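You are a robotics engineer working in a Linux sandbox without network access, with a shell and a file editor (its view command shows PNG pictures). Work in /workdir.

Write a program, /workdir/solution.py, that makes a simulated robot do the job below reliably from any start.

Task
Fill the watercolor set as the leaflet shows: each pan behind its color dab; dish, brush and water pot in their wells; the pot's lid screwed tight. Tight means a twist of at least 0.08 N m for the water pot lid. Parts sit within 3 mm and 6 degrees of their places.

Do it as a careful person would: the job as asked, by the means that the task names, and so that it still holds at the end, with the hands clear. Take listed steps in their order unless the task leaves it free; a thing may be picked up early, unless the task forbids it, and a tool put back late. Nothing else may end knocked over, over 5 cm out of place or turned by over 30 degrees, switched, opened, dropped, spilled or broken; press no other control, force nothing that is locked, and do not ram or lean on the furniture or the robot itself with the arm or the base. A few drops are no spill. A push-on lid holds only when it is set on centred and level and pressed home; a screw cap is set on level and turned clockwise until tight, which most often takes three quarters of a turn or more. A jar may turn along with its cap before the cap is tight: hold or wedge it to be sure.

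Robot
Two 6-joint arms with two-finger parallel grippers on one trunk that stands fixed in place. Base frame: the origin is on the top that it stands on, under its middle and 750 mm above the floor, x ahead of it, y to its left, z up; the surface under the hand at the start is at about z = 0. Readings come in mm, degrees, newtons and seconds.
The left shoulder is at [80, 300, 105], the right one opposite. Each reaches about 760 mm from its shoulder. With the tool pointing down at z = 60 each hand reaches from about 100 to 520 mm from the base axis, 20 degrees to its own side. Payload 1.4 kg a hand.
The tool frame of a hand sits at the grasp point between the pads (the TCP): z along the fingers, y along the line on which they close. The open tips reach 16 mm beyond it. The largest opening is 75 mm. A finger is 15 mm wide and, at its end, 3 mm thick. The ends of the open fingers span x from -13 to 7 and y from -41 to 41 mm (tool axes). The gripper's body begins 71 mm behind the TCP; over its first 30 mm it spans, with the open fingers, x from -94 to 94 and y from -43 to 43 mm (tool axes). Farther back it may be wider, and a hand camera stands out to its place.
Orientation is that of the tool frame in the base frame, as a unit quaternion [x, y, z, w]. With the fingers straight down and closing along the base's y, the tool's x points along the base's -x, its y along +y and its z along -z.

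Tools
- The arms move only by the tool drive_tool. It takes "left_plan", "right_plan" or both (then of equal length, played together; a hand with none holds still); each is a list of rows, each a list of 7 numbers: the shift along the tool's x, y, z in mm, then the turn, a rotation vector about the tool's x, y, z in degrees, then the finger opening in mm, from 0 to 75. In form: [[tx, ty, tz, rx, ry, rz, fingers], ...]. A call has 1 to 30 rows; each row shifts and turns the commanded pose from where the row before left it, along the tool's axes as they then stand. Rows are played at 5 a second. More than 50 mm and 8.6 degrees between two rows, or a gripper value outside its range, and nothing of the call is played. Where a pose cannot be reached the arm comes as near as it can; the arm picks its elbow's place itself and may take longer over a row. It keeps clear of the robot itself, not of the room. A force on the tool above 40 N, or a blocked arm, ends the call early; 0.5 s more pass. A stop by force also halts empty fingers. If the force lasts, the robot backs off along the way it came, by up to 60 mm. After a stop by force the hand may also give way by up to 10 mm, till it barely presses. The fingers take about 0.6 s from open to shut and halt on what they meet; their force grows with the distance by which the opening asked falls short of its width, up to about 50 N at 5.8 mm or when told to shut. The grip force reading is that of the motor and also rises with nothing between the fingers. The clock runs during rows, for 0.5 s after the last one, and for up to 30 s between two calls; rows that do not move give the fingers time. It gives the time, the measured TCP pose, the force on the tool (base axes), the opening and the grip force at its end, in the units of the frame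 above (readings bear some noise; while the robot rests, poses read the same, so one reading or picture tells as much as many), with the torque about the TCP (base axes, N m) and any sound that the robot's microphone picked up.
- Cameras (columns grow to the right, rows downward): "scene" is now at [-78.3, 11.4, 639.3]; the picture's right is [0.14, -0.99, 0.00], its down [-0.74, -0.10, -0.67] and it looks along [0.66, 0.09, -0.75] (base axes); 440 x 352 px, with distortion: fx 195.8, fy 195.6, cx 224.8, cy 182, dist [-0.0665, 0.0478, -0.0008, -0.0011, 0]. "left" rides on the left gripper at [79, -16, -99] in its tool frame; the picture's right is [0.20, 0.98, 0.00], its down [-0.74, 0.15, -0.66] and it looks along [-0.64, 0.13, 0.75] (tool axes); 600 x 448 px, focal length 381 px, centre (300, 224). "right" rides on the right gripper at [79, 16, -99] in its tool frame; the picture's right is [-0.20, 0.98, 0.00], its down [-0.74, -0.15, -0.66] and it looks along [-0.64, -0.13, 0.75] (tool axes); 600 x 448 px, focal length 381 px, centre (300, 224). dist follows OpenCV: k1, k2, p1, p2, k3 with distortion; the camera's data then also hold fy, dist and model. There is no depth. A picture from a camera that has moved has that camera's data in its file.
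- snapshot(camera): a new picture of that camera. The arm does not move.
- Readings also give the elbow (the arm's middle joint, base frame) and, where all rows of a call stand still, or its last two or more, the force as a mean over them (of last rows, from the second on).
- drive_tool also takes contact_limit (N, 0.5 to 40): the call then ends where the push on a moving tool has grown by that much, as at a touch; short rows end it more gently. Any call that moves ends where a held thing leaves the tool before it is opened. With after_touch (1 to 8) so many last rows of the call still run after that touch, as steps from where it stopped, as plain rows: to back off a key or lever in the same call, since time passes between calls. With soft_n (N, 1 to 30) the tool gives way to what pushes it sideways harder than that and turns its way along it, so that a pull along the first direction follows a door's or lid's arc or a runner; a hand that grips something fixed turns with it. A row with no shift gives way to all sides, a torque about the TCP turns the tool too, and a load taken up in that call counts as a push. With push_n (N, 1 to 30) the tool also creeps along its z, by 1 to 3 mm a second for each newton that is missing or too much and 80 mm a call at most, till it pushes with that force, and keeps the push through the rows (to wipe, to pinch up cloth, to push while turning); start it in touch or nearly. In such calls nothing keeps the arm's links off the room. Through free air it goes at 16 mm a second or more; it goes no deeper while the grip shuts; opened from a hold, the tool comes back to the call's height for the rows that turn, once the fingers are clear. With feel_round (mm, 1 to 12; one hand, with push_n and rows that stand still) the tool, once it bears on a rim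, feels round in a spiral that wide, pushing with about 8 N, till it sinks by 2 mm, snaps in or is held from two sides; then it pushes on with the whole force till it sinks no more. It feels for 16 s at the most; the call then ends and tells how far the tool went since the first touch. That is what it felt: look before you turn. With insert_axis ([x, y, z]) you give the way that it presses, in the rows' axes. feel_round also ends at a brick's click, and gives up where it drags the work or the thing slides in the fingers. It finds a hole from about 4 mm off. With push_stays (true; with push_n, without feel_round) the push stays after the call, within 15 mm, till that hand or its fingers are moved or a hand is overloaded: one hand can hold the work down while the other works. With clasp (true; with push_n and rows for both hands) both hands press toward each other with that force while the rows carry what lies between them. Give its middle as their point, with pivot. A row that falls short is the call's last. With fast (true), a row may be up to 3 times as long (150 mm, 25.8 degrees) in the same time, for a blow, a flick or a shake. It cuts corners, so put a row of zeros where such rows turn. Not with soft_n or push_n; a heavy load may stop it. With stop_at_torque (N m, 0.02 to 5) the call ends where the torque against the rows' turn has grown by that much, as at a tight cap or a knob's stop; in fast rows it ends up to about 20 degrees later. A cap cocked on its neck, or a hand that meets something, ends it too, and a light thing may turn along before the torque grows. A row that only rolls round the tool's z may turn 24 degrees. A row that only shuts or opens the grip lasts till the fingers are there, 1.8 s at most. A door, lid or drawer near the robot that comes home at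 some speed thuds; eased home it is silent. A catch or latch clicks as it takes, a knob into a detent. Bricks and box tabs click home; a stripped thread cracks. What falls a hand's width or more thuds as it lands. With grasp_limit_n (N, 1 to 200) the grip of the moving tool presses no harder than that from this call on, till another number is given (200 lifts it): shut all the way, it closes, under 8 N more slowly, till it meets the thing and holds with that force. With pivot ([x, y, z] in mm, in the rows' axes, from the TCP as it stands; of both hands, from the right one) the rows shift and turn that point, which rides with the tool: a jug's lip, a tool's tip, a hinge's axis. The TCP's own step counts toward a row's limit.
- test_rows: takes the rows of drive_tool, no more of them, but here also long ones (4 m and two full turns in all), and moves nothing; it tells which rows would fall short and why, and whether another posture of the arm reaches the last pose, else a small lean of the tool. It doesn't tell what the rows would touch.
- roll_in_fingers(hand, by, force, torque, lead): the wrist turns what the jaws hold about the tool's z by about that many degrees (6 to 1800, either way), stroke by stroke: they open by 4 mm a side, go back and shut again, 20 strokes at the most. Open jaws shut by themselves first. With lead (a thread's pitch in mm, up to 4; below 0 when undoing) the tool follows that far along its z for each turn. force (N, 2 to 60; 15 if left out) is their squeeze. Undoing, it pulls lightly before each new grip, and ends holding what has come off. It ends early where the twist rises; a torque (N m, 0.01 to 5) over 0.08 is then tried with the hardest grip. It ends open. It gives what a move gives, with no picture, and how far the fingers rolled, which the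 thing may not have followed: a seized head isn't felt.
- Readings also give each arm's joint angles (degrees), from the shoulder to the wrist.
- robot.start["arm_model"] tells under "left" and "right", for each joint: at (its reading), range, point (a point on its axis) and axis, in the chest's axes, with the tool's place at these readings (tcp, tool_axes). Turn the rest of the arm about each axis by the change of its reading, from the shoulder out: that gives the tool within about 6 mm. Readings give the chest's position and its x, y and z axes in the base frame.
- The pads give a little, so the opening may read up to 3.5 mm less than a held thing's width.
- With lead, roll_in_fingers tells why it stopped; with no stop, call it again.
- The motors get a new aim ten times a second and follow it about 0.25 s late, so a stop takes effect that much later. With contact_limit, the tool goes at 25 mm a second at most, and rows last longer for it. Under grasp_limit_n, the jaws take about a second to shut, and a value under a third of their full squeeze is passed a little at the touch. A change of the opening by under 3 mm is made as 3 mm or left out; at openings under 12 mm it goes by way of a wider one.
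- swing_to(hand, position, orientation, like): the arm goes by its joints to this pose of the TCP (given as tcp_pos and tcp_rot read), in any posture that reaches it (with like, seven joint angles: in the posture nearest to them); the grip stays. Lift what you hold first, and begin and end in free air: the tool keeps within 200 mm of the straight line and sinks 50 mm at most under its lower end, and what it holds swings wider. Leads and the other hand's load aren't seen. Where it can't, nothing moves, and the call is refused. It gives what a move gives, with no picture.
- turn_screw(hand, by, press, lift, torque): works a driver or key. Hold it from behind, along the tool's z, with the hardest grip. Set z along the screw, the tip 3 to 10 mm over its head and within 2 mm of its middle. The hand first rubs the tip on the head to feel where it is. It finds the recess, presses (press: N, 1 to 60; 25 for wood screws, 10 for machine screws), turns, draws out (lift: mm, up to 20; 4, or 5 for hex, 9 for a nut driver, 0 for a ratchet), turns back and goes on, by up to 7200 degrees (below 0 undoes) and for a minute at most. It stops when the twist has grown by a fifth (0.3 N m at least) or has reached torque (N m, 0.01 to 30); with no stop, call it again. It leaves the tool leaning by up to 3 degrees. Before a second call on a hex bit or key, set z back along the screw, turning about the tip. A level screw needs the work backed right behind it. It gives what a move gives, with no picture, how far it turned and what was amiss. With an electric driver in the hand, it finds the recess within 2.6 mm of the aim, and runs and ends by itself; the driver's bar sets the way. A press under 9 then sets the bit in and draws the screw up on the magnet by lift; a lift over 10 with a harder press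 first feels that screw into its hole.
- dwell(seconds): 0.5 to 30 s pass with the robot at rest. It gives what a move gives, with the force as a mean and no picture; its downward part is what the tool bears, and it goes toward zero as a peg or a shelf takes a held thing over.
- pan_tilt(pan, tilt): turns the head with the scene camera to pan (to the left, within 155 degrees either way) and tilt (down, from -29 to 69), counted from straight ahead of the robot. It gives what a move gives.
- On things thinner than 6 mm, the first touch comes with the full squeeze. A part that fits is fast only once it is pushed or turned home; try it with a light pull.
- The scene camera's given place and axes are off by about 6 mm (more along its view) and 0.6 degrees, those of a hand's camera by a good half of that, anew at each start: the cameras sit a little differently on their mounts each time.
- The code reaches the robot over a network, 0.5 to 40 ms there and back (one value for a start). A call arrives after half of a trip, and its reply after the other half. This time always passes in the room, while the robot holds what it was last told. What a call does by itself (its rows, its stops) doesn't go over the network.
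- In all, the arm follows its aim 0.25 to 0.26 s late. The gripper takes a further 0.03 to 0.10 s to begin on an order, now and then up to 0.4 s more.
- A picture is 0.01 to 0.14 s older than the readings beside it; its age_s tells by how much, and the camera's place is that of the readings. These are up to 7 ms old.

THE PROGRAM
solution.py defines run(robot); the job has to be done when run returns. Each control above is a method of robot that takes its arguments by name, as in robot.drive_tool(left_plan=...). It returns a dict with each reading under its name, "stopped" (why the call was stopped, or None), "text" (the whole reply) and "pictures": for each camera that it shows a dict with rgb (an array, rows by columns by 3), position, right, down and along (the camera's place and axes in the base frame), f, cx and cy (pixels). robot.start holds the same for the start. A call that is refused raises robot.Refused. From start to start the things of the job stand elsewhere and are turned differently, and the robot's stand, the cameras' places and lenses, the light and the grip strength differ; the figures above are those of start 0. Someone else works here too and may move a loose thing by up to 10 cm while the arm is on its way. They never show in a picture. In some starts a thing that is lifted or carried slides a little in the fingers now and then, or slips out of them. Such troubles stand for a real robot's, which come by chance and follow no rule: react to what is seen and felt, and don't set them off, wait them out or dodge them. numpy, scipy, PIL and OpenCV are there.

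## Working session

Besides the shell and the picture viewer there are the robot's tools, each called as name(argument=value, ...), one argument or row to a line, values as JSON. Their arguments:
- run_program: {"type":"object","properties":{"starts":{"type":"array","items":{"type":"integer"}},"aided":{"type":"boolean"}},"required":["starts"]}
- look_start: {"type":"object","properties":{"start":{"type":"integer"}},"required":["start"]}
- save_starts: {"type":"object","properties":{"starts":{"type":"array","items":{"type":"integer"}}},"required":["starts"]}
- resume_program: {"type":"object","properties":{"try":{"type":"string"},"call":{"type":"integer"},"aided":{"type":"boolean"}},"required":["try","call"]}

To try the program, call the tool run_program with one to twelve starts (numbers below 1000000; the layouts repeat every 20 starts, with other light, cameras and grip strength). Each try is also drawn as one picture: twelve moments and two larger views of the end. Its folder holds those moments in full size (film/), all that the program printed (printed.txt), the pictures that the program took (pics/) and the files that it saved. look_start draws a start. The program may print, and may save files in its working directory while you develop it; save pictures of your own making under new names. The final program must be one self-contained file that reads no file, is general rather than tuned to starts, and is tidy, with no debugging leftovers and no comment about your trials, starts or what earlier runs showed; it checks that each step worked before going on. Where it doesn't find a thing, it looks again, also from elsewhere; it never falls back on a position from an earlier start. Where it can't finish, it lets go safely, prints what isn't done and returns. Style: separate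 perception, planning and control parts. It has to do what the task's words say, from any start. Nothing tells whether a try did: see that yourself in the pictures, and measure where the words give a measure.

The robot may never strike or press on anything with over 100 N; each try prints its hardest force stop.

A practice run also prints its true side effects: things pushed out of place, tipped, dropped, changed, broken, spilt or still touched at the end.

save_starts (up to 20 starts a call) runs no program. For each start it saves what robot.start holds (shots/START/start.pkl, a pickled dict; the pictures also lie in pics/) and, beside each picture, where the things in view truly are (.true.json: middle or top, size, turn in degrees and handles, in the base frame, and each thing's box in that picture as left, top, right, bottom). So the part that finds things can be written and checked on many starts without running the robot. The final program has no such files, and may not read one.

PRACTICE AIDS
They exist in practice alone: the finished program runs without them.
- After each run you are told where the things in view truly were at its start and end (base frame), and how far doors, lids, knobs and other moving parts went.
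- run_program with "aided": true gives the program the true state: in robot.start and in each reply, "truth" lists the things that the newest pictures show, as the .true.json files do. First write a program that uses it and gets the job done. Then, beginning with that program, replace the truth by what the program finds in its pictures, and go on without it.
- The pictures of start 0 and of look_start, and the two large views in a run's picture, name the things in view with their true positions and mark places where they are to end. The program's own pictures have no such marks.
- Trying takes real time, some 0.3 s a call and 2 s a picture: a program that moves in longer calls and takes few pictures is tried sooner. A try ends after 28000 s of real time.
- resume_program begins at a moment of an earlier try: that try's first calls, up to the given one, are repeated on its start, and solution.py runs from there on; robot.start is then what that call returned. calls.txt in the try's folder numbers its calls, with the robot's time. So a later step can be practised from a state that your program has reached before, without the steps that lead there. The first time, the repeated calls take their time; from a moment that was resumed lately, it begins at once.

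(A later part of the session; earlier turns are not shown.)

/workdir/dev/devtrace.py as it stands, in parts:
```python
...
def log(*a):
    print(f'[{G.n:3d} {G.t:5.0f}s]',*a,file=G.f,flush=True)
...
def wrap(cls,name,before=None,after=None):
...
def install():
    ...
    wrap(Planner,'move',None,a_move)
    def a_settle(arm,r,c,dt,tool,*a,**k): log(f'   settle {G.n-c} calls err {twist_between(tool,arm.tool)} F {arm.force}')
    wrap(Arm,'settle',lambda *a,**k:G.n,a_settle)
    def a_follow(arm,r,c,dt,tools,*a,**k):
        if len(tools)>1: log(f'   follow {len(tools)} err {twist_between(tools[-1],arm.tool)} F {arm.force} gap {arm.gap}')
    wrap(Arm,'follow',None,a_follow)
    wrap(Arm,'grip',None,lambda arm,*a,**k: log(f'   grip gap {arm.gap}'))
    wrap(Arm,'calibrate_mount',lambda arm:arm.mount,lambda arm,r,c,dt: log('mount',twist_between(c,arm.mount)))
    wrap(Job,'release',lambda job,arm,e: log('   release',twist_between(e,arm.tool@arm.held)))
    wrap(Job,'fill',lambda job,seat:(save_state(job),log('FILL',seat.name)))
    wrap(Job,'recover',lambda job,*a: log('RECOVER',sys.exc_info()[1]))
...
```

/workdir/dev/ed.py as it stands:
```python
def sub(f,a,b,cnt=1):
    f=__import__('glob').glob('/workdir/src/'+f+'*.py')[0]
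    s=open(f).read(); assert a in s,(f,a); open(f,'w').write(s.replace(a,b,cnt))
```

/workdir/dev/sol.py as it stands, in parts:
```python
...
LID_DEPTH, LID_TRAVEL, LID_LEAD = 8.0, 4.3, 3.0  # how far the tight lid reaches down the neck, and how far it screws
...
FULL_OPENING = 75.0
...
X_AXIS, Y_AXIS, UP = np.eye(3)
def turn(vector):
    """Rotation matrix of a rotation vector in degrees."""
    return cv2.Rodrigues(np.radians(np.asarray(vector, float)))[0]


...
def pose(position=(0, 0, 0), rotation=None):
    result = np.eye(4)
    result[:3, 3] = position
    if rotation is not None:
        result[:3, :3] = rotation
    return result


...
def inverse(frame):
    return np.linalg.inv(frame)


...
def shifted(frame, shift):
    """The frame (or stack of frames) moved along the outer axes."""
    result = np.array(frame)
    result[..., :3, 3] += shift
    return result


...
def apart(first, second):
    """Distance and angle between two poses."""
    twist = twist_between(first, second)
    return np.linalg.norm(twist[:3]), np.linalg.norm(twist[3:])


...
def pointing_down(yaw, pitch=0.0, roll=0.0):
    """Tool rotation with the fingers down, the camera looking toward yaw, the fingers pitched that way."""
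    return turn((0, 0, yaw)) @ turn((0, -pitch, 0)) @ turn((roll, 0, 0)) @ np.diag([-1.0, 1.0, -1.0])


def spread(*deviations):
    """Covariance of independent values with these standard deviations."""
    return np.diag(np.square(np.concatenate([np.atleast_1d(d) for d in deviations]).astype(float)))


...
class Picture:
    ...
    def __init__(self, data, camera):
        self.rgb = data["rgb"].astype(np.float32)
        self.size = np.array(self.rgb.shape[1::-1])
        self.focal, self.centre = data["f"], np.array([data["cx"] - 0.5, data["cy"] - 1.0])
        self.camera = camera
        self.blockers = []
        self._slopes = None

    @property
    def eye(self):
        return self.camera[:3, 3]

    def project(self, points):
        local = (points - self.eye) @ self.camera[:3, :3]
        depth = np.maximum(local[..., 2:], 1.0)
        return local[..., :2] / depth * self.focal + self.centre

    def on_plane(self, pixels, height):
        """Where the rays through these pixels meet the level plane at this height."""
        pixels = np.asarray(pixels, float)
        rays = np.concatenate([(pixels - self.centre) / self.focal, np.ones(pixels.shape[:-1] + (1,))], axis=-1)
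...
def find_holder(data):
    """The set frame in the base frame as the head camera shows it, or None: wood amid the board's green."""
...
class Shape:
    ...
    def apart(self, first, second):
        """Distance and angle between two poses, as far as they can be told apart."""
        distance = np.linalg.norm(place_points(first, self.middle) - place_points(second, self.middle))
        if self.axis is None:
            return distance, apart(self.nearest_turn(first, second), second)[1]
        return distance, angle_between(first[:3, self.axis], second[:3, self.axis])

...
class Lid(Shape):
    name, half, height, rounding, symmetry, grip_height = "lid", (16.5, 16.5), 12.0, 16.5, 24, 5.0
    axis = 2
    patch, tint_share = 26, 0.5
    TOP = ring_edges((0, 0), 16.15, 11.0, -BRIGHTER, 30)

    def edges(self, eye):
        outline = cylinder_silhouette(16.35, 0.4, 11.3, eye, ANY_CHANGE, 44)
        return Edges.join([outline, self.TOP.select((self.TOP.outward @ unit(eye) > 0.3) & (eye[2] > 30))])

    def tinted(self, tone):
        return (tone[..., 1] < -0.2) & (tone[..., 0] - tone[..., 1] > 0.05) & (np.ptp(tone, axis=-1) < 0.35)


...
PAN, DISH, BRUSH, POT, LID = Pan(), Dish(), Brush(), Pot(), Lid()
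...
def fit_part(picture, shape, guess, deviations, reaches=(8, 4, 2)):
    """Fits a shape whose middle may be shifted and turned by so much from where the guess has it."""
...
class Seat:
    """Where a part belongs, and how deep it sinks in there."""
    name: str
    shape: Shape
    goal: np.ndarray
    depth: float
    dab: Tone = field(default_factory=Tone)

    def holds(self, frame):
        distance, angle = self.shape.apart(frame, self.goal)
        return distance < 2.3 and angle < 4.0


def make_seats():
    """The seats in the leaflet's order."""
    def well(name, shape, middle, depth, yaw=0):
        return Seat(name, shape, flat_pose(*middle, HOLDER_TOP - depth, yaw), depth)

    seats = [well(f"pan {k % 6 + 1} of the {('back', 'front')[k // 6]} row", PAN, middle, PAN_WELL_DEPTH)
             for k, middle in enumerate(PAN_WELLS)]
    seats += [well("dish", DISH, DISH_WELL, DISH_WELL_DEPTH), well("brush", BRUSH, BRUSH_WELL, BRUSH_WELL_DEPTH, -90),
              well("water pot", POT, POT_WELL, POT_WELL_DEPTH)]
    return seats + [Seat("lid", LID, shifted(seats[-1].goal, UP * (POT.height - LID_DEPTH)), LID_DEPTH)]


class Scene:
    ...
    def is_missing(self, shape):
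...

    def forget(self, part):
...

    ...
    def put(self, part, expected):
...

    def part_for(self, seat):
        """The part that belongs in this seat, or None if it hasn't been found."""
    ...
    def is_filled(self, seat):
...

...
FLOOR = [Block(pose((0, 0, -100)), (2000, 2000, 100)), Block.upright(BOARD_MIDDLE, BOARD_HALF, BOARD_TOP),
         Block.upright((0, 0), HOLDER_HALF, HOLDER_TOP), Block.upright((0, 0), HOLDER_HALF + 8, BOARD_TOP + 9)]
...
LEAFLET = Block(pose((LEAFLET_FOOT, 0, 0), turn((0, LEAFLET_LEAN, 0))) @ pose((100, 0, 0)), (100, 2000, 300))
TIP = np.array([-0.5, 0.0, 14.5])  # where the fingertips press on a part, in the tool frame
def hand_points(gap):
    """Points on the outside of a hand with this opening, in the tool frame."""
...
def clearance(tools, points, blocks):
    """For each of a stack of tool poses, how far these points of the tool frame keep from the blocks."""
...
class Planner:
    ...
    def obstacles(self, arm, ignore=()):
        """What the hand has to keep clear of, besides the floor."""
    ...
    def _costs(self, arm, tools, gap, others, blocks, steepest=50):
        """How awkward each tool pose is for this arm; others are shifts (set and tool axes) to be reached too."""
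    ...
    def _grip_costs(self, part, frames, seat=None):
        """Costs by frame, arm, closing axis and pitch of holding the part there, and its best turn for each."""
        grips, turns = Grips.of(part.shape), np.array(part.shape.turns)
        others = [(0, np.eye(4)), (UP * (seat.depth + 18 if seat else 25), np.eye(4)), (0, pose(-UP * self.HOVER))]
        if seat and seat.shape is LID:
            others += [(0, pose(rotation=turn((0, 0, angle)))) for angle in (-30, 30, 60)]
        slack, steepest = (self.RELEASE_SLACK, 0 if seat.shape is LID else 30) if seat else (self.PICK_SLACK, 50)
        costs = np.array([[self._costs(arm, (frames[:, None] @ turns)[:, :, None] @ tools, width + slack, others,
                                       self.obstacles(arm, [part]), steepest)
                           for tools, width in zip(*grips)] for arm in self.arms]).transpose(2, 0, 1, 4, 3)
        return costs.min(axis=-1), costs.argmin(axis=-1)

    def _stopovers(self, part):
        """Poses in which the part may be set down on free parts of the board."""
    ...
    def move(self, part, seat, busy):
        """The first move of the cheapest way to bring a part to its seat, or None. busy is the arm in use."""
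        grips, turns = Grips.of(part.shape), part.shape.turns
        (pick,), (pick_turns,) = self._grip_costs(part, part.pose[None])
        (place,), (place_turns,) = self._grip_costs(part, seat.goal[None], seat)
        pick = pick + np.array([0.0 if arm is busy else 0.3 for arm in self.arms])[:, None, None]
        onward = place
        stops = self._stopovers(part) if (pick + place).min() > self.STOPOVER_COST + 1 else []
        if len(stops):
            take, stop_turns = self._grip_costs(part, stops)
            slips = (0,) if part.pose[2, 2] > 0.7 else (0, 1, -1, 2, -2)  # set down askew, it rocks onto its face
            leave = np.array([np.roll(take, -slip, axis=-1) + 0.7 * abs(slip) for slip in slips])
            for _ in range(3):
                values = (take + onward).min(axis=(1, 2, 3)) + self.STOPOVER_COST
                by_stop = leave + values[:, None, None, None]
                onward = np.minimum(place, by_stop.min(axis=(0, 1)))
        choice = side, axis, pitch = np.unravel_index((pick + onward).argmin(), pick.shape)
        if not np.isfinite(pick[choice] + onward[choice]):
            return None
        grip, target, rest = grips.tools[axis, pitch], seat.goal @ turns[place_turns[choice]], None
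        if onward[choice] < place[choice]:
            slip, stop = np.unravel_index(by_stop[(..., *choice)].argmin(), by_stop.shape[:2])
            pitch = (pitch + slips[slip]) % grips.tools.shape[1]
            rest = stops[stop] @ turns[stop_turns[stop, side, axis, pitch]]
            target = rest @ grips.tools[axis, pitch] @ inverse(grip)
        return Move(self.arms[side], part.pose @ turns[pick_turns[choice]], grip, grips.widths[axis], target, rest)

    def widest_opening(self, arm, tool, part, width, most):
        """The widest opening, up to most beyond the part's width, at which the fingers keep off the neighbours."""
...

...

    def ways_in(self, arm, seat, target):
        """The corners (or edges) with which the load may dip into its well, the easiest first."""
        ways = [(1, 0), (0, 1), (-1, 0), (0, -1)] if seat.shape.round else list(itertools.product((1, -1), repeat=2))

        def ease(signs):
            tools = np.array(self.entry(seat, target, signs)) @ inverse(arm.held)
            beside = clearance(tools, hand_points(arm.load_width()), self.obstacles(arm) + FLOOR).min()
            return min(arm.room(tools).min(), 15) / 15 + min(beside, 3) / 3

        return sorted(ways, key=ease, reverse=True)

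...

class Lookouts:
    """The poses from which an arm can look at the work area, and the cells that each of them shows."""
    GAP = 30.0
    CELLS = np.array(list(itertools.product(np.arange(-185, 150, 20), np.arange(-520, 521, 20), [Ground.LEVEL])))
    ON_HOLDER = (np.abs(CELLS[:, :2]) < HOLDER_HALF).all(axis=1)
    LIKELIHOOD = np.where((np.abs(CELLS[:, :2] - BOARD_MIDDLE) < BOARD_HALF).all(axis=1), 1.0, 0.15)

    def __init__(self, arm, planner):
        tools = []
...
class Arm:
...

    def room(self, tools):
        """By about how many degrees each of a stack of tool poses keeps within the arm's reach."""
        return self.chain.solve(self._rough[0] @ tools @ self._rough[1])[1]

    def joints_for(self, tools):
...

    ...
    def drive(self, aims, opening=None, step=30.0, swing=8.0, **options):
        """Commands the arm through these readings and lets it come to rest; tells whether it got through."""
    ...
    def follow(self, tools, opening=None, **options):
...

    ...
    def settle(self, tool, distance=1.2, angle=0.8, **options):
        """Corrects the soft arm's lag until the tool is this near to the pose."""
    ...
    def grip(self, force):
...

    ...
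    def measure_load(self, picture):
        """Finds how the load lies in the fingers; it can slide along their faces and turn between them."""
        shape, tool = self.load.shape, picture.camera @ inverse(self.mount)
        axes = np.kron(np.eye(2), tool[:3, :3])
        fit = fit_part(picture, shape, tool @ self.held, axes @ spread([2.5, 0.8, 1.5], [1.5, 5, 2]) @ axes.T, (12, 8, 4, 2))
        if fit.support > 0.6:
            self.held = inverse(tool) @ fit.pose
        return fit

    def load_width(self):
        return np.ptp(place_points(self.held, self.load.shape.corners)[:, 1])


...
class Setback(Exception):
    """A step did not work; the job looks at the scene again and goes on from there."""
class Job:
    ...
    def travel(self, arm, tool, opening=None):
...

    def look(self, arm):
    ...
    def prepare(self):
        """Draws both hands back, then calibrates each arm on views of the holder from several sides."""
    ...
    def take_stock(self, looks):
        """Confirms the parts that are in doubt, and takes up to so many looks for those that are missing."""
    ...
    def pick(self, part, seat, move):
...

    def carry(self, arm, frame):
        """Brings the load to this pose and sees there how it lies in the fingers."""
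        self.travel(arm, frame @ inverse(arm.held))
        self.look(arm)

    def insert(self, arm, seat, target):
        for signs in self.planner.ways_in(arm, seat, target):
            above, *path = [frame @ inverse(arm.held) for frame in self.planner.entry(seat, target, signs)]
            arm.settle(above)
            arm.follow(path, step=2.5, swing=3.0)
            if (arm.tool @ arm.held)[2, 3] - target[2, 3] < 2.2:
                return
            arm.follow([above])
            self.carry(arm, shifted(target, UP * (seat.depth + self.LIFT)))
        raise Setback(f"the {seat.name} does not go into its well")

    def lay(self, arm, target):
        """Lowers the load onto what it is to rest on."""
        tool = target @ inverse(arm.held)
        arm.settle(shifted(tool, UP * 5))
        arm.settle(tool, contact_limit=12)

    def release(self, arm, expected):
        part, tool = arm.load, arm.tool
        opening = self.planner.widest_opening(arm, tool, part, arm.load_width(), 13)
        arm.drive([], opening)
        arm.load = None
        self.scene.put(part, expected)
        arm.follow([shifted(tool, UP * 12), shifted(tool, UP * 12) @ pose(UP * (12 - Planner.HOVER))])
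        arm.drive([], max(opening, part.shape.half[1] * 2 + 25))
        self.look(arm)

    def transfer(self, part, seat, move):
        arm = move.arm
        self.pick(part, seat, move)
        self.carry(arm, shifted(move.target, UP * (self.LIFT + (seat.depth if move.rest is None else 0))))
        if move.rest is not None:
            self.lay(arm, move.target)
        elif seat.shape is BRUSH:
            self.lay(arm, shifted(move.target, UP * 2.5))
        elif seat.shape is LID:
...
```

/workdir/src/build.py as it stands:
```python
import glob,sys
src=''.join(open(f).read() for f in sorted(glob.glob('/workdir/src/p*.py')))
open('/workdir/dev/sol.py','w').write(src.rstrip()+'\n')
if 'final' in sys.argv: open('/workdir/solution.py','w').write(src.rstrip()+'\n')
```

View /workdir/v/a.png

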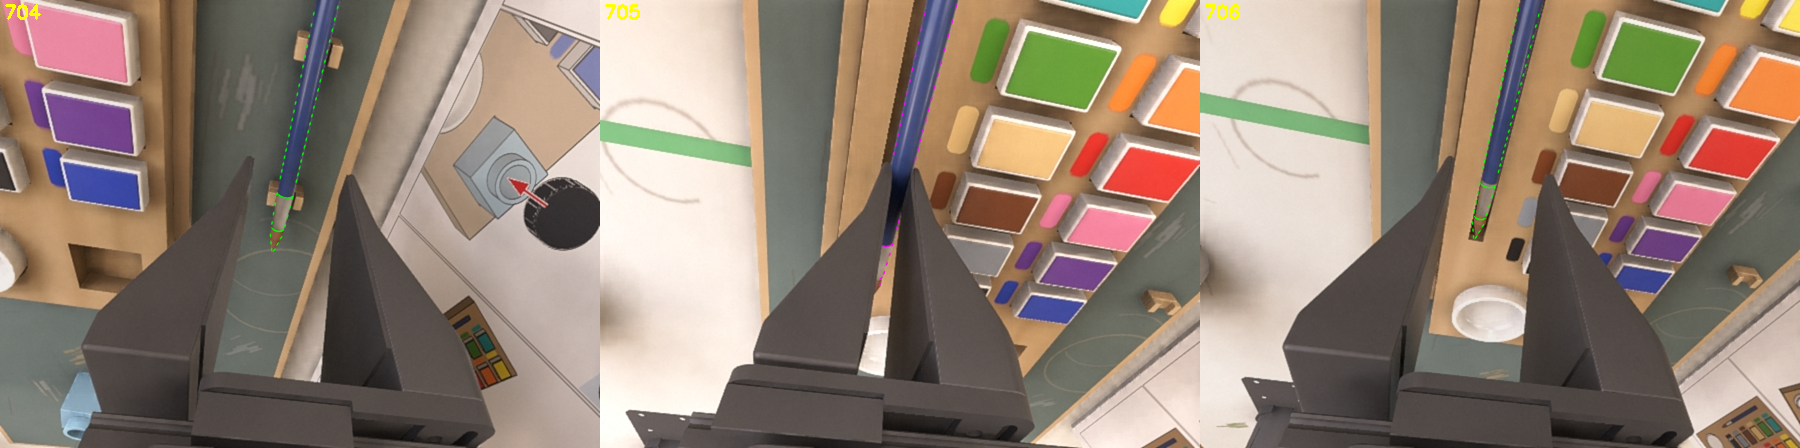

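```bash
cd /workdir/dev; python3 - <<'EOF'
from ed import sub
sub('p4',"""name, half, height, rounding, symmetry, grip_height = "lid", (16.5, 16.5), 12.0, 16.5, 24, 5.0
    axis = 2""","""name, half, height, rounding, symmetry, grip_height = "lid", (16.5, 16.5), 12.0, 16.5, 24, 5.0
    axis, grip_force = 2, 35.0""")
sub('p5',"""    dab: Tone = field(default_factory=Tone)

""","""    travel: float = 0.0  # how much of the depth it has to be screwed down
    dab: Tone = field(default_factory=Tone)

    @property
    def landing(self):
        return shifted(self.goal, UP * self.travel)

""")
sub('p5',"""    return seats + [Seat("lid", LID, shifted(seats[-1].goal, UP * (POT.height - LID_DEPTH)), LID_DEPTH)]""",
"""    return seats + [Seat("lid", LID, shifted(seats[-1].goal, UP * (POT.height - LID_DEPTH)), LID_DEPTH, LID_TRAVEL)]""")
sub('p6',"seat.goal[None], seat)","seat.landing[None], seat)")
sub('p6',"seat.goal @ turns[place_turns[choice]], None","seat.landing @ turns[place_turns[choice]], None")
sub('p6',"(UP * (seat.depth + 18 if seat else 25), np.eye(4))","(UP * (seat.depth - seat.travel + 18 if seat else 25), np.eye(4))")
s=open('../src/p6_plan.py').read()
a=s.index("    def ways_in(self"); b=s.index("class Lookouts")
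s=s[:a]+'''    def spot_for_load(self, arm):
        """A pose on the board in which the hand can set down its load as it holds it, or None."""
        frames = (self._stopovers(arm.load)[:, None] @ np.array(arm.load.shape.turns)).reshape(-1, 4, 4)
        tools, others = frames @ inverse(arm.held), [(0, np.eye(4)), (UP * 25, np.eye(4)), (0, pose(-UP * self.HOVER))]
        costs = self._costs(arm, tools, arm.load_width() + self.PICK_SLACK, others, self.obstacles(arm), 60)
        costs += np.abs(arm.joints_for(tools) - arm.joints_for(arm.tool)).max(axis=-1) / 100
        return frames[costs.argmin()] if np.isfinite(costs).any() else None

    def ways_in(self, arm, seat, target):
        """The corners (or edges) with which the load can dip into its seat, the easiest first."""
        ways = [(0, 1), (0, -1), (1, 0), (-1, 0)] if seat.shape.round else list(itertools.product((1, -1), repeat=2))
        ease = {}
        for signs in ways:
            tools = np.array(self.entry(seat, target, signs)) @ inverse(arm.held)
            room = arm.room(tools).min()
            beside = clearance(tools, hand_points(arm.load_width()), self.obstacles(arm) + FLOOR).min()
            if room > -1 and beside > -5:
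                ease[signs] = min(room, 10) / 10 + min(beside, 2) / 4
        return sorted(ease, key=ease.get, reverse=True)

    @staticmethod
    def entry(seat, target, signs):
        """Poses of a part on its way into a close-fitting seat: one corner (or edge) dips in first, slides
        against the wall, and guides the rest in."""
        shape, slack, dip = seat.shape, 2.8, 3.3
        low = np.r_[np.multiply(signs, shape.half), 0]
        runs = np.multiply(shape.half, 1 if shape.round else 2) - (0 if shape.round else slack)
        slopes = np.degrees(np.arctan(3.6 / runs)) * signs
        lean = np.array([-slopes[1], slopes[0], 0])
        toward_wall = np.multiply(signs, -1 if shape is LID else 1)

        def station(push, height, share):
            return target @ pose(low + np.r_[push * toward_wall, height], turn(share * lean)) @ pose(-low)

        top = seat.depth - seat.travel
        return [station(-slack, top + 5, 1), station(-slack, top - dip, 1), station(4.5, top - dip, 1),
                station(3.5, top - dip - 1.5, 0.4), station(1.5, -0.5, 0), station(0, -1.5, 0)]

    def stroke(self, arm, seat):
        """The widest run of yaws, in clockwise order, through which the hand can turn the seated lid."""
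        fitting = []
        for yaw in range(180, -180, -6):
            tools = np.array([self.lid_grip(seat, yaw, height) for height in (0, seat.travel + 4)])
            fitting.append((yaw, arm.room(tools).min() > 3 and abs(arm.joints_for(tools[0])[5]) < 80
                            and clearance(tools, hand_points(FULL_OPENING), [LEAFLET]).min() > 10))
        runs = [[yaw for yaw, _ in run] for fits, run in itertools.groupby(fitting, lambda pair: pair[1]) if fits]
        return max(runs, key=len, default=[])

    @staticmethod
    def lid_grip(seat, yaw, height):
        return pose(seat.goal[:3, 3] + UP * (LID.grip_height + height), pointing_down(yaw)) @ pose(-TIP)


'''+s[b:]
open('../src/p6_plan.py','w').write(s)
sub('p7',"""        fit = fit_part(picture, shape, tool @ self.held, axes @ spread([2.5, 0.8, 1.5], [1.5, 5, 2]) @ axes.T, (12, 8, 4, 2))
        if fit.support > 0.6:""","""        fast, slid = (fit_part(picture, shape, tool @ self.held, axes @ deviations @ axes.T, reaches)
                      for deviations, reaches in ((spread([0.25] * 3, [0.5] * 3), (4, 2)),
                                                  (spread([3, 0.8, 3], [1.5, 8, 2]), (16, 12, 8, 4, 2))))
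        fit = fast if fast.support > slid.support - 0.04 else slid
        if fit.support > 0.6:""")
sub('p7',"""    def load_width(self):""","""    def has_load(self):
        return self.load is not None and self.gap > max(self.load_width() - 6, 3)

    @property
    def load_pose(self):
        return self.tool @ self.held

    def load_width(self):""")
s=open('../src/p8_job.py').read()
a=s.index("    def carry(self")
s=s[:a]+'''    def carry(self, arm, frame):
        """Brings the load to this pose and sees there how it lies in the fingers."""
        self.travel(arm, frame @ inverse(arm.held))
        self.look_at_load(arm)

    def look_at_load(self, arm):
        if not arm.has_load():
            raise Setback(f"the {arm.load.shape.name} has slipped out of the fingers")
        self.look(arm)

    def insert(self, arm, seat, target):
        """Feels the load into its seat, and tries another corner if it hangs on the rim."""
        tried = []
        while ways := [signs for signs in self.planner.ways_in(arm, seat, target) if signs not in tried]:
            tried.append(ways[0])
            above, *path = [frame @ inverse(arm.held) for frame in self.planner.entry(seat, target, ways[0])]
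            arm.settle(above)
            arm.follow(path, step=2.5, swing=3.0)
            self.look_at_load(arm)
            distance, angle = seat.shape.apart(arm.load_pose, target)
            if distance < 2.0 and angle < 3.5:
                return
            arm.follow([shifted(arm.tool, UP * (seat.depth + 5))])
            self.carry(arm, shifted(target, UP * (seat.depth - seat.travel + self.LIFT)))
        raise Setback(f"the {seat.shape.name} does not go in")

    def lay(self, arm, target):
        """Lowers the load onto what it is to rest on."""
        tool = target @ inverse(arm.held)
        arm.settle(shifted(tool, UP * 5))
        arm.settle(tool, contact_limit=12)

    def let_go(self, arm, expected):
        part = arm.load
        arm.drive([], self.planner.widest_opening(arm, arm.tool, part, arm.load_width(), 13))
        arm.load = None
        self.scene.put(part, expected)

    def draw_back(self, arm):
        """Takes the open hand off a part and looks at what it has left."""
        lifted = shifted(arm.tool, UP * 12)
        arm.follow([lifted, lifted @ pose(UP * (12 - Planner.HOVER))])
        arm.drive([], arm.opening + 15)
        self.look(arm)

    def transfer(self, part, seat, move):
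        arm, target = move.arm, move.target
        self.pick(part, seat, move)
        self.carry(arm, shifted(target, UP * (self.LIFT + (seat.depth - seat.travel if move.rest is None else 0))))
        if move.rest is not None:
            self.lay(arm, target)
        elif seat.shape is BRUSH:  # the fingers are wider than its slot; its thin tip needs the least room
            self.lay(arm, target @ pose((0.7, 0, 2.5)))
        else:
            self.insert(arm, seat, target)
        if move.rest is None and seat.shape is LID:
            self.let_go(arm, target)
            self.screw(arm, seat)
        else:
            self.let_go(arm, target if move.rest is None else move.rest)
        self.draw_back(arm)

    def screw(self, arm, seat):
        """Turns the lid clockwise, stroke by stroke, until it resists twice in a row; the well holds the pot."""
        lid, yaws = self.scene.part_for(seat), self.planner.stroke(arm, seat)
        height, resisted, opening = lid.pose[2, 3] - seat.goal[2, 3], False, 2 * LID.half[1] + 14
        for _ in range(1500 // (6 * len(yaws)) if len(yaws) > 4 else 0):
            way_back = [yaw for yaw in yaws[::-1] if yaw > arm.yaw] or yaws[:1]
            arm.follow([Planner.lid_grip(seat, yaw, height) for yaw in way_back], opening)
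            arm.settle(Planner.lid_grip(seat, yaws[0], height), 1.5, 1.5)
            arm.grip(LID.grip_force)
            if abs(arm.gap - 2 * LID.half[1]) > 4:
                break
            sinking = np.maximum(height - (yaws[0] - np.array(yaws)) * LID_LEAD / 360, 0) - 1.5
            free = arm.follow([Planner.lid_grip(seat, *step) for step in zip(yaws, sinking)], stop_at_torque=0.22)
            turned = yaws[0] - arm.yaw
            height = max(height - turned * LID_LEAD / 360, 0)
            arm.drive([], opening)
            if resisted and not free and turned < 30:
                self.lid_tight = True
                break
            resisted = not free
        arm.drive([], opening)
        lid.pose, lid.range = shifted(seat.goal, UP * height), np.inf

    def recover(self):
        """Frees the hand after a setback: sets its load down on the board, or notes where it was lost."""
        arm, part = self.busy, self.busy.load
        if arm.has_load() and (spot := self.planner.spot_for_load(arm)) is not None:
            try:
                arm.follow([shifted(arm.tool, UP * 15)])
                self.carry(arm, shifted(spot, UP * self.LIFT))
                self.lay(arm, spot)
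            except Setback as setback:
                print(setback)
        if arm.has_load():
            self.let_go(arm, arm.load_pose)
            self.draw_back(arm)
        elif part:
            self.scene.put(part, arm.load_pose)
            self.scene.forget(part)
            arm.load = None
            arm.follow([shifted(arm.tool, UP * 25)])

    def is_done(self, seat):
        return self.scene.is_filled(seat) and (seat.shape is not LID or self.lid_tight)

    def fill(self, seat):
        for _ in range(self.ATTEMPTS):
            try:
                self.take_stock(30 if self.scene.lost or self.scene.is_missing(seat.shape) else 0)
                part = self.scene.part_for(seat)
                if part is None or self.is_done(seat):
                    return
                move = self.planner.move(part, seat, self.busy)
                if move is None:
                    part.range = np.inf
                else:
                    self.transfer(part, seat, move)
            except Setback as setback:
                print(f"{seat.name}: {setback}")
                self.recover()

    def finish(self):
        self.travel(self.busy, self.busy.parking, Lookouts.GAP)


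def run(robot):
    holder = find_holder(robot.start["pictures"]["scene"])
    job = Job(robot, inverse(holder))
    job.prepare()
    for seat in job.scene.seats:
        job.fill(seat)
    job.finish()
    print("not done:", [seat.name for seat in job.scene.seats if not job.is_done(seat)])
'''
open('../src/p8_job.py','w').write(s)
sub('p7',"""    def room(self, tools):""","""    @property
    def yaw(self):
        return np.degrees(np.arctan2(-self.tool[1, 0], -self.tool[0, 0]))

    def room(self, tools):""")
s=open('devtrace.py').read()
s=s.replace("wrap(Job,'release',","wrap(Job,'let_go',")
s=s.replace("F {arm.force} gap {arm.gap}')","F {arm.force} gap {arm.gap}'+(f' T {arm.torque[2]:.2f} yaw {arm.yaw:.0f}' if 'stop_at_torque' in k else ''))")
open('devtrace.py','w').write(s)
EOF
python3 ../src/build.py; cat > cfg.py <<'EOF'
import sol
def main(robot): sol.run(robot)
EOF
cat > sm.sh <<'EOF'
#!/bin/bash
# summary of runs
for d in /workdir/runs/$1*; do echo "== $(basename $d): $(tail -1 $d/log.txt) | looks $(grep -c '] look' $d/log.txt) gone $(grep -c GONE $d/log.txt) plans $(grep -c PLAN $d/log.txt) rests $(grep PLAN $d/log.txt | grep -vc 'rest None')"; cut -c1-160 $d/printed.txt | tail -${2:-8}; grep -E "STOP|SOUND" $d/log.txt | grep -v "torque against" | cut -c1-170 | head -${2:-8}; done
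EOF
chmod +x sm.sh; python3 -c "import sol"
```

```text
(no output)
```

run_program(
  starts=[0,1,2,5],
  aided=true,
)

```text
start 0: the program ran to its end; ended at 770 s after 445 calls; force stops 0; side effects: none; picture: runs/011_start0/film.png
truly, at the start (base frame, mm): large watercolor pan middle [380.0, 440.0, 19.0], turned -68.0 degrees; large watercolor pan middle [300.0, -70.0, 19.0], turned -89.0 degrees; square water pot middle [290.0, -152.0, 33.0], turned 81.0 degrees; large watercolor pan middle [220.0, 310.0, 19.0], turned -99.0 degrees; large watercolor pan middle [380.0, 375.0, 19.0], turned -110.0 degrees; short wash brush middle [409.0, 120.0, 23.0], turned -90.0 degrees; large watercolor pan middle [220.0, -70.0, 19.0], turned -95.0 degrees; large watercolor pan middle [220.0, 375.0, 19.0], turned -94.0 degrees; large watercolor pan middle [363.0, -90.0, 19.0], turned 19.0 degrees; large watercolor pan middle [307.0, 302.0, 19.0], turned -143.0 degrees; small mixing dish middle [210.0, -222.0, 20.0], turned 155.0 degrees; large watercolor pan middle [312.0, 390.0, 19.0], turned -175.0 degrees; large watercolor pan middle [380.0, 310.0, 19.0], turned -76.0 degrees; water pot lid middle [309.0, -283.0, 18.0], turned 88.0 degrees; watercolor board middle [305.0, 120.0, 12.0], turned -90.0 degrees; wooden pan holder middle [285.0, 120.0, 21.0], turned -90.0 degrees
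truly, at the end (base frame, mm): large watercolor pan middle [279.0, 145.0, 31.0], turned 90.0 degrees; large watercolor pan middle [331.0, 232.0, 31.0], turned -90.0 degrees; large watercolor pan middle [330.0, 173.0, 31.0], turned -90.0 degrees; square water pot middle [323.0, 22.0, 39.0], turned 1.0 degrees; large watercolor pan middle [330.0, 144.0, 31.0], turned 90.0 degrees; large watercolor pan middle [331.0, 116.0, 31.0], turned 90.0 degrees; short wash brush middle [233.0, 156.0, 30.0], turned -90.0 degrees; large watercolor pan middle [331.0, 86.0, 31.0], turned -90.0 degrees; large watercolor pan middle [279.0, 232.0, 31.0], turned -90.0 degrees; large watercolor pan middle [279.0, 115.0, 31.0], turned 90.0 degrees; large watercolor pan middle [278.0, 203.0, 31.0], turned 90.0 degrees; large watercolor pan middle [278.0, 173.0, 31.0], turned 90.0 degrees; small mixing dish middle [255.0, 26.0, 33.0], turned 156.0 degrees; large watercolor pan middle [279.0, 87.0, 31.0], turned 90.0 degrees; large watercolor pan middle [331.0, 203.0, 31.0], turned 90.0 degrees; water pot lid middle [323.0, 22.0, 57.0], turned -93.0 degrees
dish: the dish is not as it was seen before
not done: []

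start 1: the program ran to its end; ended at 959 s after 539 calls; force stops 0; side effects: none; picture: runs/011_start1/film.png
truly, at the start (base frame, mm): large watercolor pan middle [380.0, 440.0, 19.0], turned -68.0 degrees; large watercolor pan middle [297.0, -80.0, 19.0], turned -10.0 degrees; square water pot middle [133.0, -145.0, 18.0], turned 126.0 degrees; large watercolor pan middle [220.0, 310.0, 19.0], turned -99.0 degrees; large watercolor pan middle [397.0, 367.0, 19.0], turned 7.0 degrees; short wash brush middle [409.0, 120.0, 23.0], turned -90.0 degrees; large watercolor pan middle [220.0, -70.0, 19.0], turned -95.0 degrees; large watercolor pan middle [220.0, 375.0, 19.0], turned -94.0 degrees; large watercolor pan middle [380.0, -70.0, 19.0], turned -110.0 degrees; large watercolor pan middle [300.0, 310.0, 19.0], turned -110.0 degrees; small mixing dish middle [174.0, -232.0, 20.0], turned -69.0 degrees; large watercolor pan middle [300.0, 375.0, 19.0], turned -102.0 degrees; large watercolor pan middle [380.0, 310.0, 19.0], turned -76.0 degrees; water pot lid middle [338.0, -310.0, 18.0], turned -13.0 degrees; watercolor board middle [305.0, 120.0, 12.0], turned -90.0 degrees; wooden pan holder middle [285.0, 120.0, 21.0], turned -90.0 degrees
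truly, at the end (base frame, mm): large watercolor pan middle [279.0, 145.0, 31.0], turned 90.0 degrees; large watercolor pan middle [331.0, 232.0, 31.0], turned -90.0 degrees; large watercolor pan middle [331.0, 173.0, 31.0], turned -90.0 degrees; square water pot middle [133.0, -145.0, 18.0], turned 126.0 degrees; large watercolor pan middle [331.0, 145.0, 31.0], turned 90.0 degrees; large watercolor pan middle [331.0, 116.0, 31.0], turned -89.0 degrees; short wash brush middle [232.0, 158.0, 30.0], turned -90.0 degrees; large watercolor pan middle [331.0, 87.0, 31.0], turned -90.0 degrees; large watercolor pan middle [278.0, 232.0, 31.0], turned -90.0 degrees; large watercolor pan middle [279.0, 116.0, 31.0], turned 90.0 degrees; large watercolor pan middle [279.0, 203.0, 31.0], turned 90.0 degrees; large watercolor pan middle [279.0, 174.0, 31.0], turned -90.0 degrees; small mixing dish middle [254.0, 25.0, 33.0], turned 88.0 degrees; large watercolor pan middle [279.0, 87.0, 31.0], turned 90.0 degrees; large watercolor pan middle [331.0, 203.0, 31.0], turned 90.0 degrees; water pot lid middle [323.0, 24.0, 24.0], turned 119.0 degrees
pan 3 of the back row: the pan is not as it was seen before
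brush: the fingers missed the brush
water pot: the fingers missed the water pot
not done: ['pan 1 of the back row', 'water pot', 'lid']

start 2: the program ran to its end; ended at 1078 s after 570 calls; force stops 1, the hardest at 40 N; side effects: none; picture: runs/011_start2/film.png
truly, at the start (base frame, mm): large watercolor pan middle [339.0, 500.0, 19.0], turned 24.0 degrees; large watercolor pan middle [254.0, 503.0, 19.0], turned 114.0 degrees; large watercolor pan middle [250.0, -20.0, 19.0], turned -89.0 degrees; square water pot middle [266.0, -254.0, 33.0], turned 92.0 degrees; large watercolor pan middle [170.0, 360.0, 19.0], turned -99.0 degrees; large watercolor pan middle [330.0, 425.0, 19.0], turned -110.0 degrees; short wash brush middle [359.0, 170.0, 23.0], turned -90.0 degrees; large watercolor pan middle [178.0, -20.0, 19.0], turned -140.0 degrees; large watercolor pan middle [170.0, 425.0, 19.0], turned -94.0 degrees; large watercolor pan middle [170.0, 490.0, 19.0], turned -83.0 degrees; large watercolor pan middle [330.0, -20.0, 19.0], turned -110.0 degrees; large watercolor pan middle [250.0, 360.0, 19.0], turned -110.0 degrees; small mixing dish middle [97.0, -138.0, 14.0], turned 85.0 degrees; large watercolor pan middle [250.0, 425.0, 19.0], turned -102.0 degrees; large watercolor pan middle [330.0, 360.0, 19.0], turned -76.0 degrees; water pot lid middle [242.0, -110.0, 18.0], turned 173.0 degrees
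truly, at the end (base frame, mm): large watercolor pan middle [229.0, 195.0, 31.0], turned -89.0 degrees; large watercolor pan middle [280.0, 283.0, 31.0], turned 90.0 degrees; large watercolor pan middle [281.0, 224.0, 31.0], turned -90.0 degrees; square water pot middle [134.0, 2.0, 30.0], turned -162.0 degrees; large watercolor pan middle [281.0, 195.0, 31.0], turned 90.0 degrees; large watercolor pan middle [281.0, 167.0, 31.0], turned 90.0 degrees; short wash brush middle [359.0, 170.0, 23.0], turned -90.0 degrees; large watercolor pan middle [281.0, 135.0, 34.0], turned -91.0 degrees; large watercolor pan middle [229.0, 283.0, 31.0], turned -90.0 degrees; large watercolor pan middle [229.0, 166.0, 31.0], turned 91.0 degrees; large watercolor pan middle [229.0, 253.0, 31.0], turned -90.0 degrees; large watercolor pan middle [229.0, 224.0, 31.0], turned 90.0 degrees; small mixing dish middle [96.0, -138.0, 13.0], turned 84.0 degrees; large watercolor pan middle [229.0, 138.0, 31.0], turned 90.0 degrees; large watercolor pan middle [281.0, 253.0, 31.0], turned 90.0 degrees; water pot lid middle [127.0, 22.0, 30.0], turned -162.0 degrees
dish: the fingers missed the dish
dish: the fingers missed the dish
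dish: the fingers missed the dish
dish: the fingers missed the dish
dish: the fingers missed the dish
dish: the fingers missed the dish
dish: the fingers missed the dish
dish: the fingers missed the dish
brush: the brush is not as it was seen before
lid: the arm was stopped on its way
lid: the lid does not go in
lid: the arm was stopped on its way
not done: ['pan 6 of the back row', 'dish', 'brush', 'water pot', 'lid']

start 5: the program ran to its end; ended at 0 s after 1 calls; force stops 0; side effects: none; picture: runs/011_start5/film.png
truly, at the start (base frame, mm): large watercolor pan middle [380.0, 440.0, 19.0], turned -68.0 degrees; large watercolor pan middle [315.0, 426.0, 19.0], turned -39.0 degrees; large watercolor pan middle [300.0, -70.0, 19.0], turned -89.0 degrees; square water pot middle [314.0, -134.0, 33.0], turned 87.0 degrees; large watercolor pan middle [220.0, 310.0, 19.0], turned -99.0 degrees; large watercolor pan middle [380.0, 375.0, 19.0], turned -110.0 degrees; short wash brush middle [409.0, 120.0, 23.0], turned -90.0 degrees; large watercolor pan middle [220.0, -70.0, 19.0], turned -95.0 degrees; large watercolor pan middle [220.0, 375.0, 19.0], turned -94.0 degrees; large watercolor pan middle [380.0, -70.0, 19.0], turned -110.0 degrees; large watercolor pan middle [300.0, 310.0, 19.0], turned -110.0 degrees; small mixing dish middle [205.0, -216.0, 20.0], turned 36.0 degrees; large watercolor pan middle [300.0, 375.0, 19.0], turned -102.0 degrees; large watercolor pan middle [380.0, 310.0, 19.0], turned -76.0 degrees; water pot lid middle [322.0, -326.0, 15.0], turned -39.0 degrees; watercolor board middle [305.0, 120.0, 12.0], turned -90.0 degrees
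truly, at the end (base frame, mm): large watercolor pan middle [380.0, 440.0, 19.0], turned -68.0 degrees; large watercolor pan middle [315.0, 426.0, 19.0], turned -39.0 degrees; large watercolor pan middle [300.0, -70.0, 19.0], turned -89.0 degrees; square water pot middle [314.0, -134.0, 33.0], turned 87.0 degrees; large watercolor pan middle [220.0, 310.0, 19.0], turned -99.0 degrees; large watercolor pan middle [380.0, 375.0, 19.0], turned -110.0 degrees; short wash brush middle [409.0, 120.0, 23.0], turned -90.0 degrees; large watercolor pan middle [220.0, -70.0, 19.0], turned -95.0 degrees; large watercolor pan middle [220.0, 375.0, 19.0], turned -94.0 degrees; large watercolor pan middle [380.0, -70.0, 19.0], turned -110.0 degrees; large watercolor pan middle [300.0, 310.0, 19.0], turned -110.0 degrees; small mixing dish middle [205.0, -216.0, 20.0], turned 36.0 degrees; large watercolor pan middle [300.0, 375.0, 19.0], turned -102.0 degrees; large watercolor pan middle [380.0, 310.0, 19.0], turned -76.0 degrees; water pot lid middle [322.0, -326.0, 15.0], turned -39.0 degrees; watercolor board middle [305.0, 120.0, 12.0], turned -90.0 degrees
Traceback (most recent call last):
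  File "/workdir/dev/devtrace.py", line 31, in call
    r=getattr(s.robot,name)(**k); G.n+=1
Refused: 75.1 is not a number from 0 to 75
```

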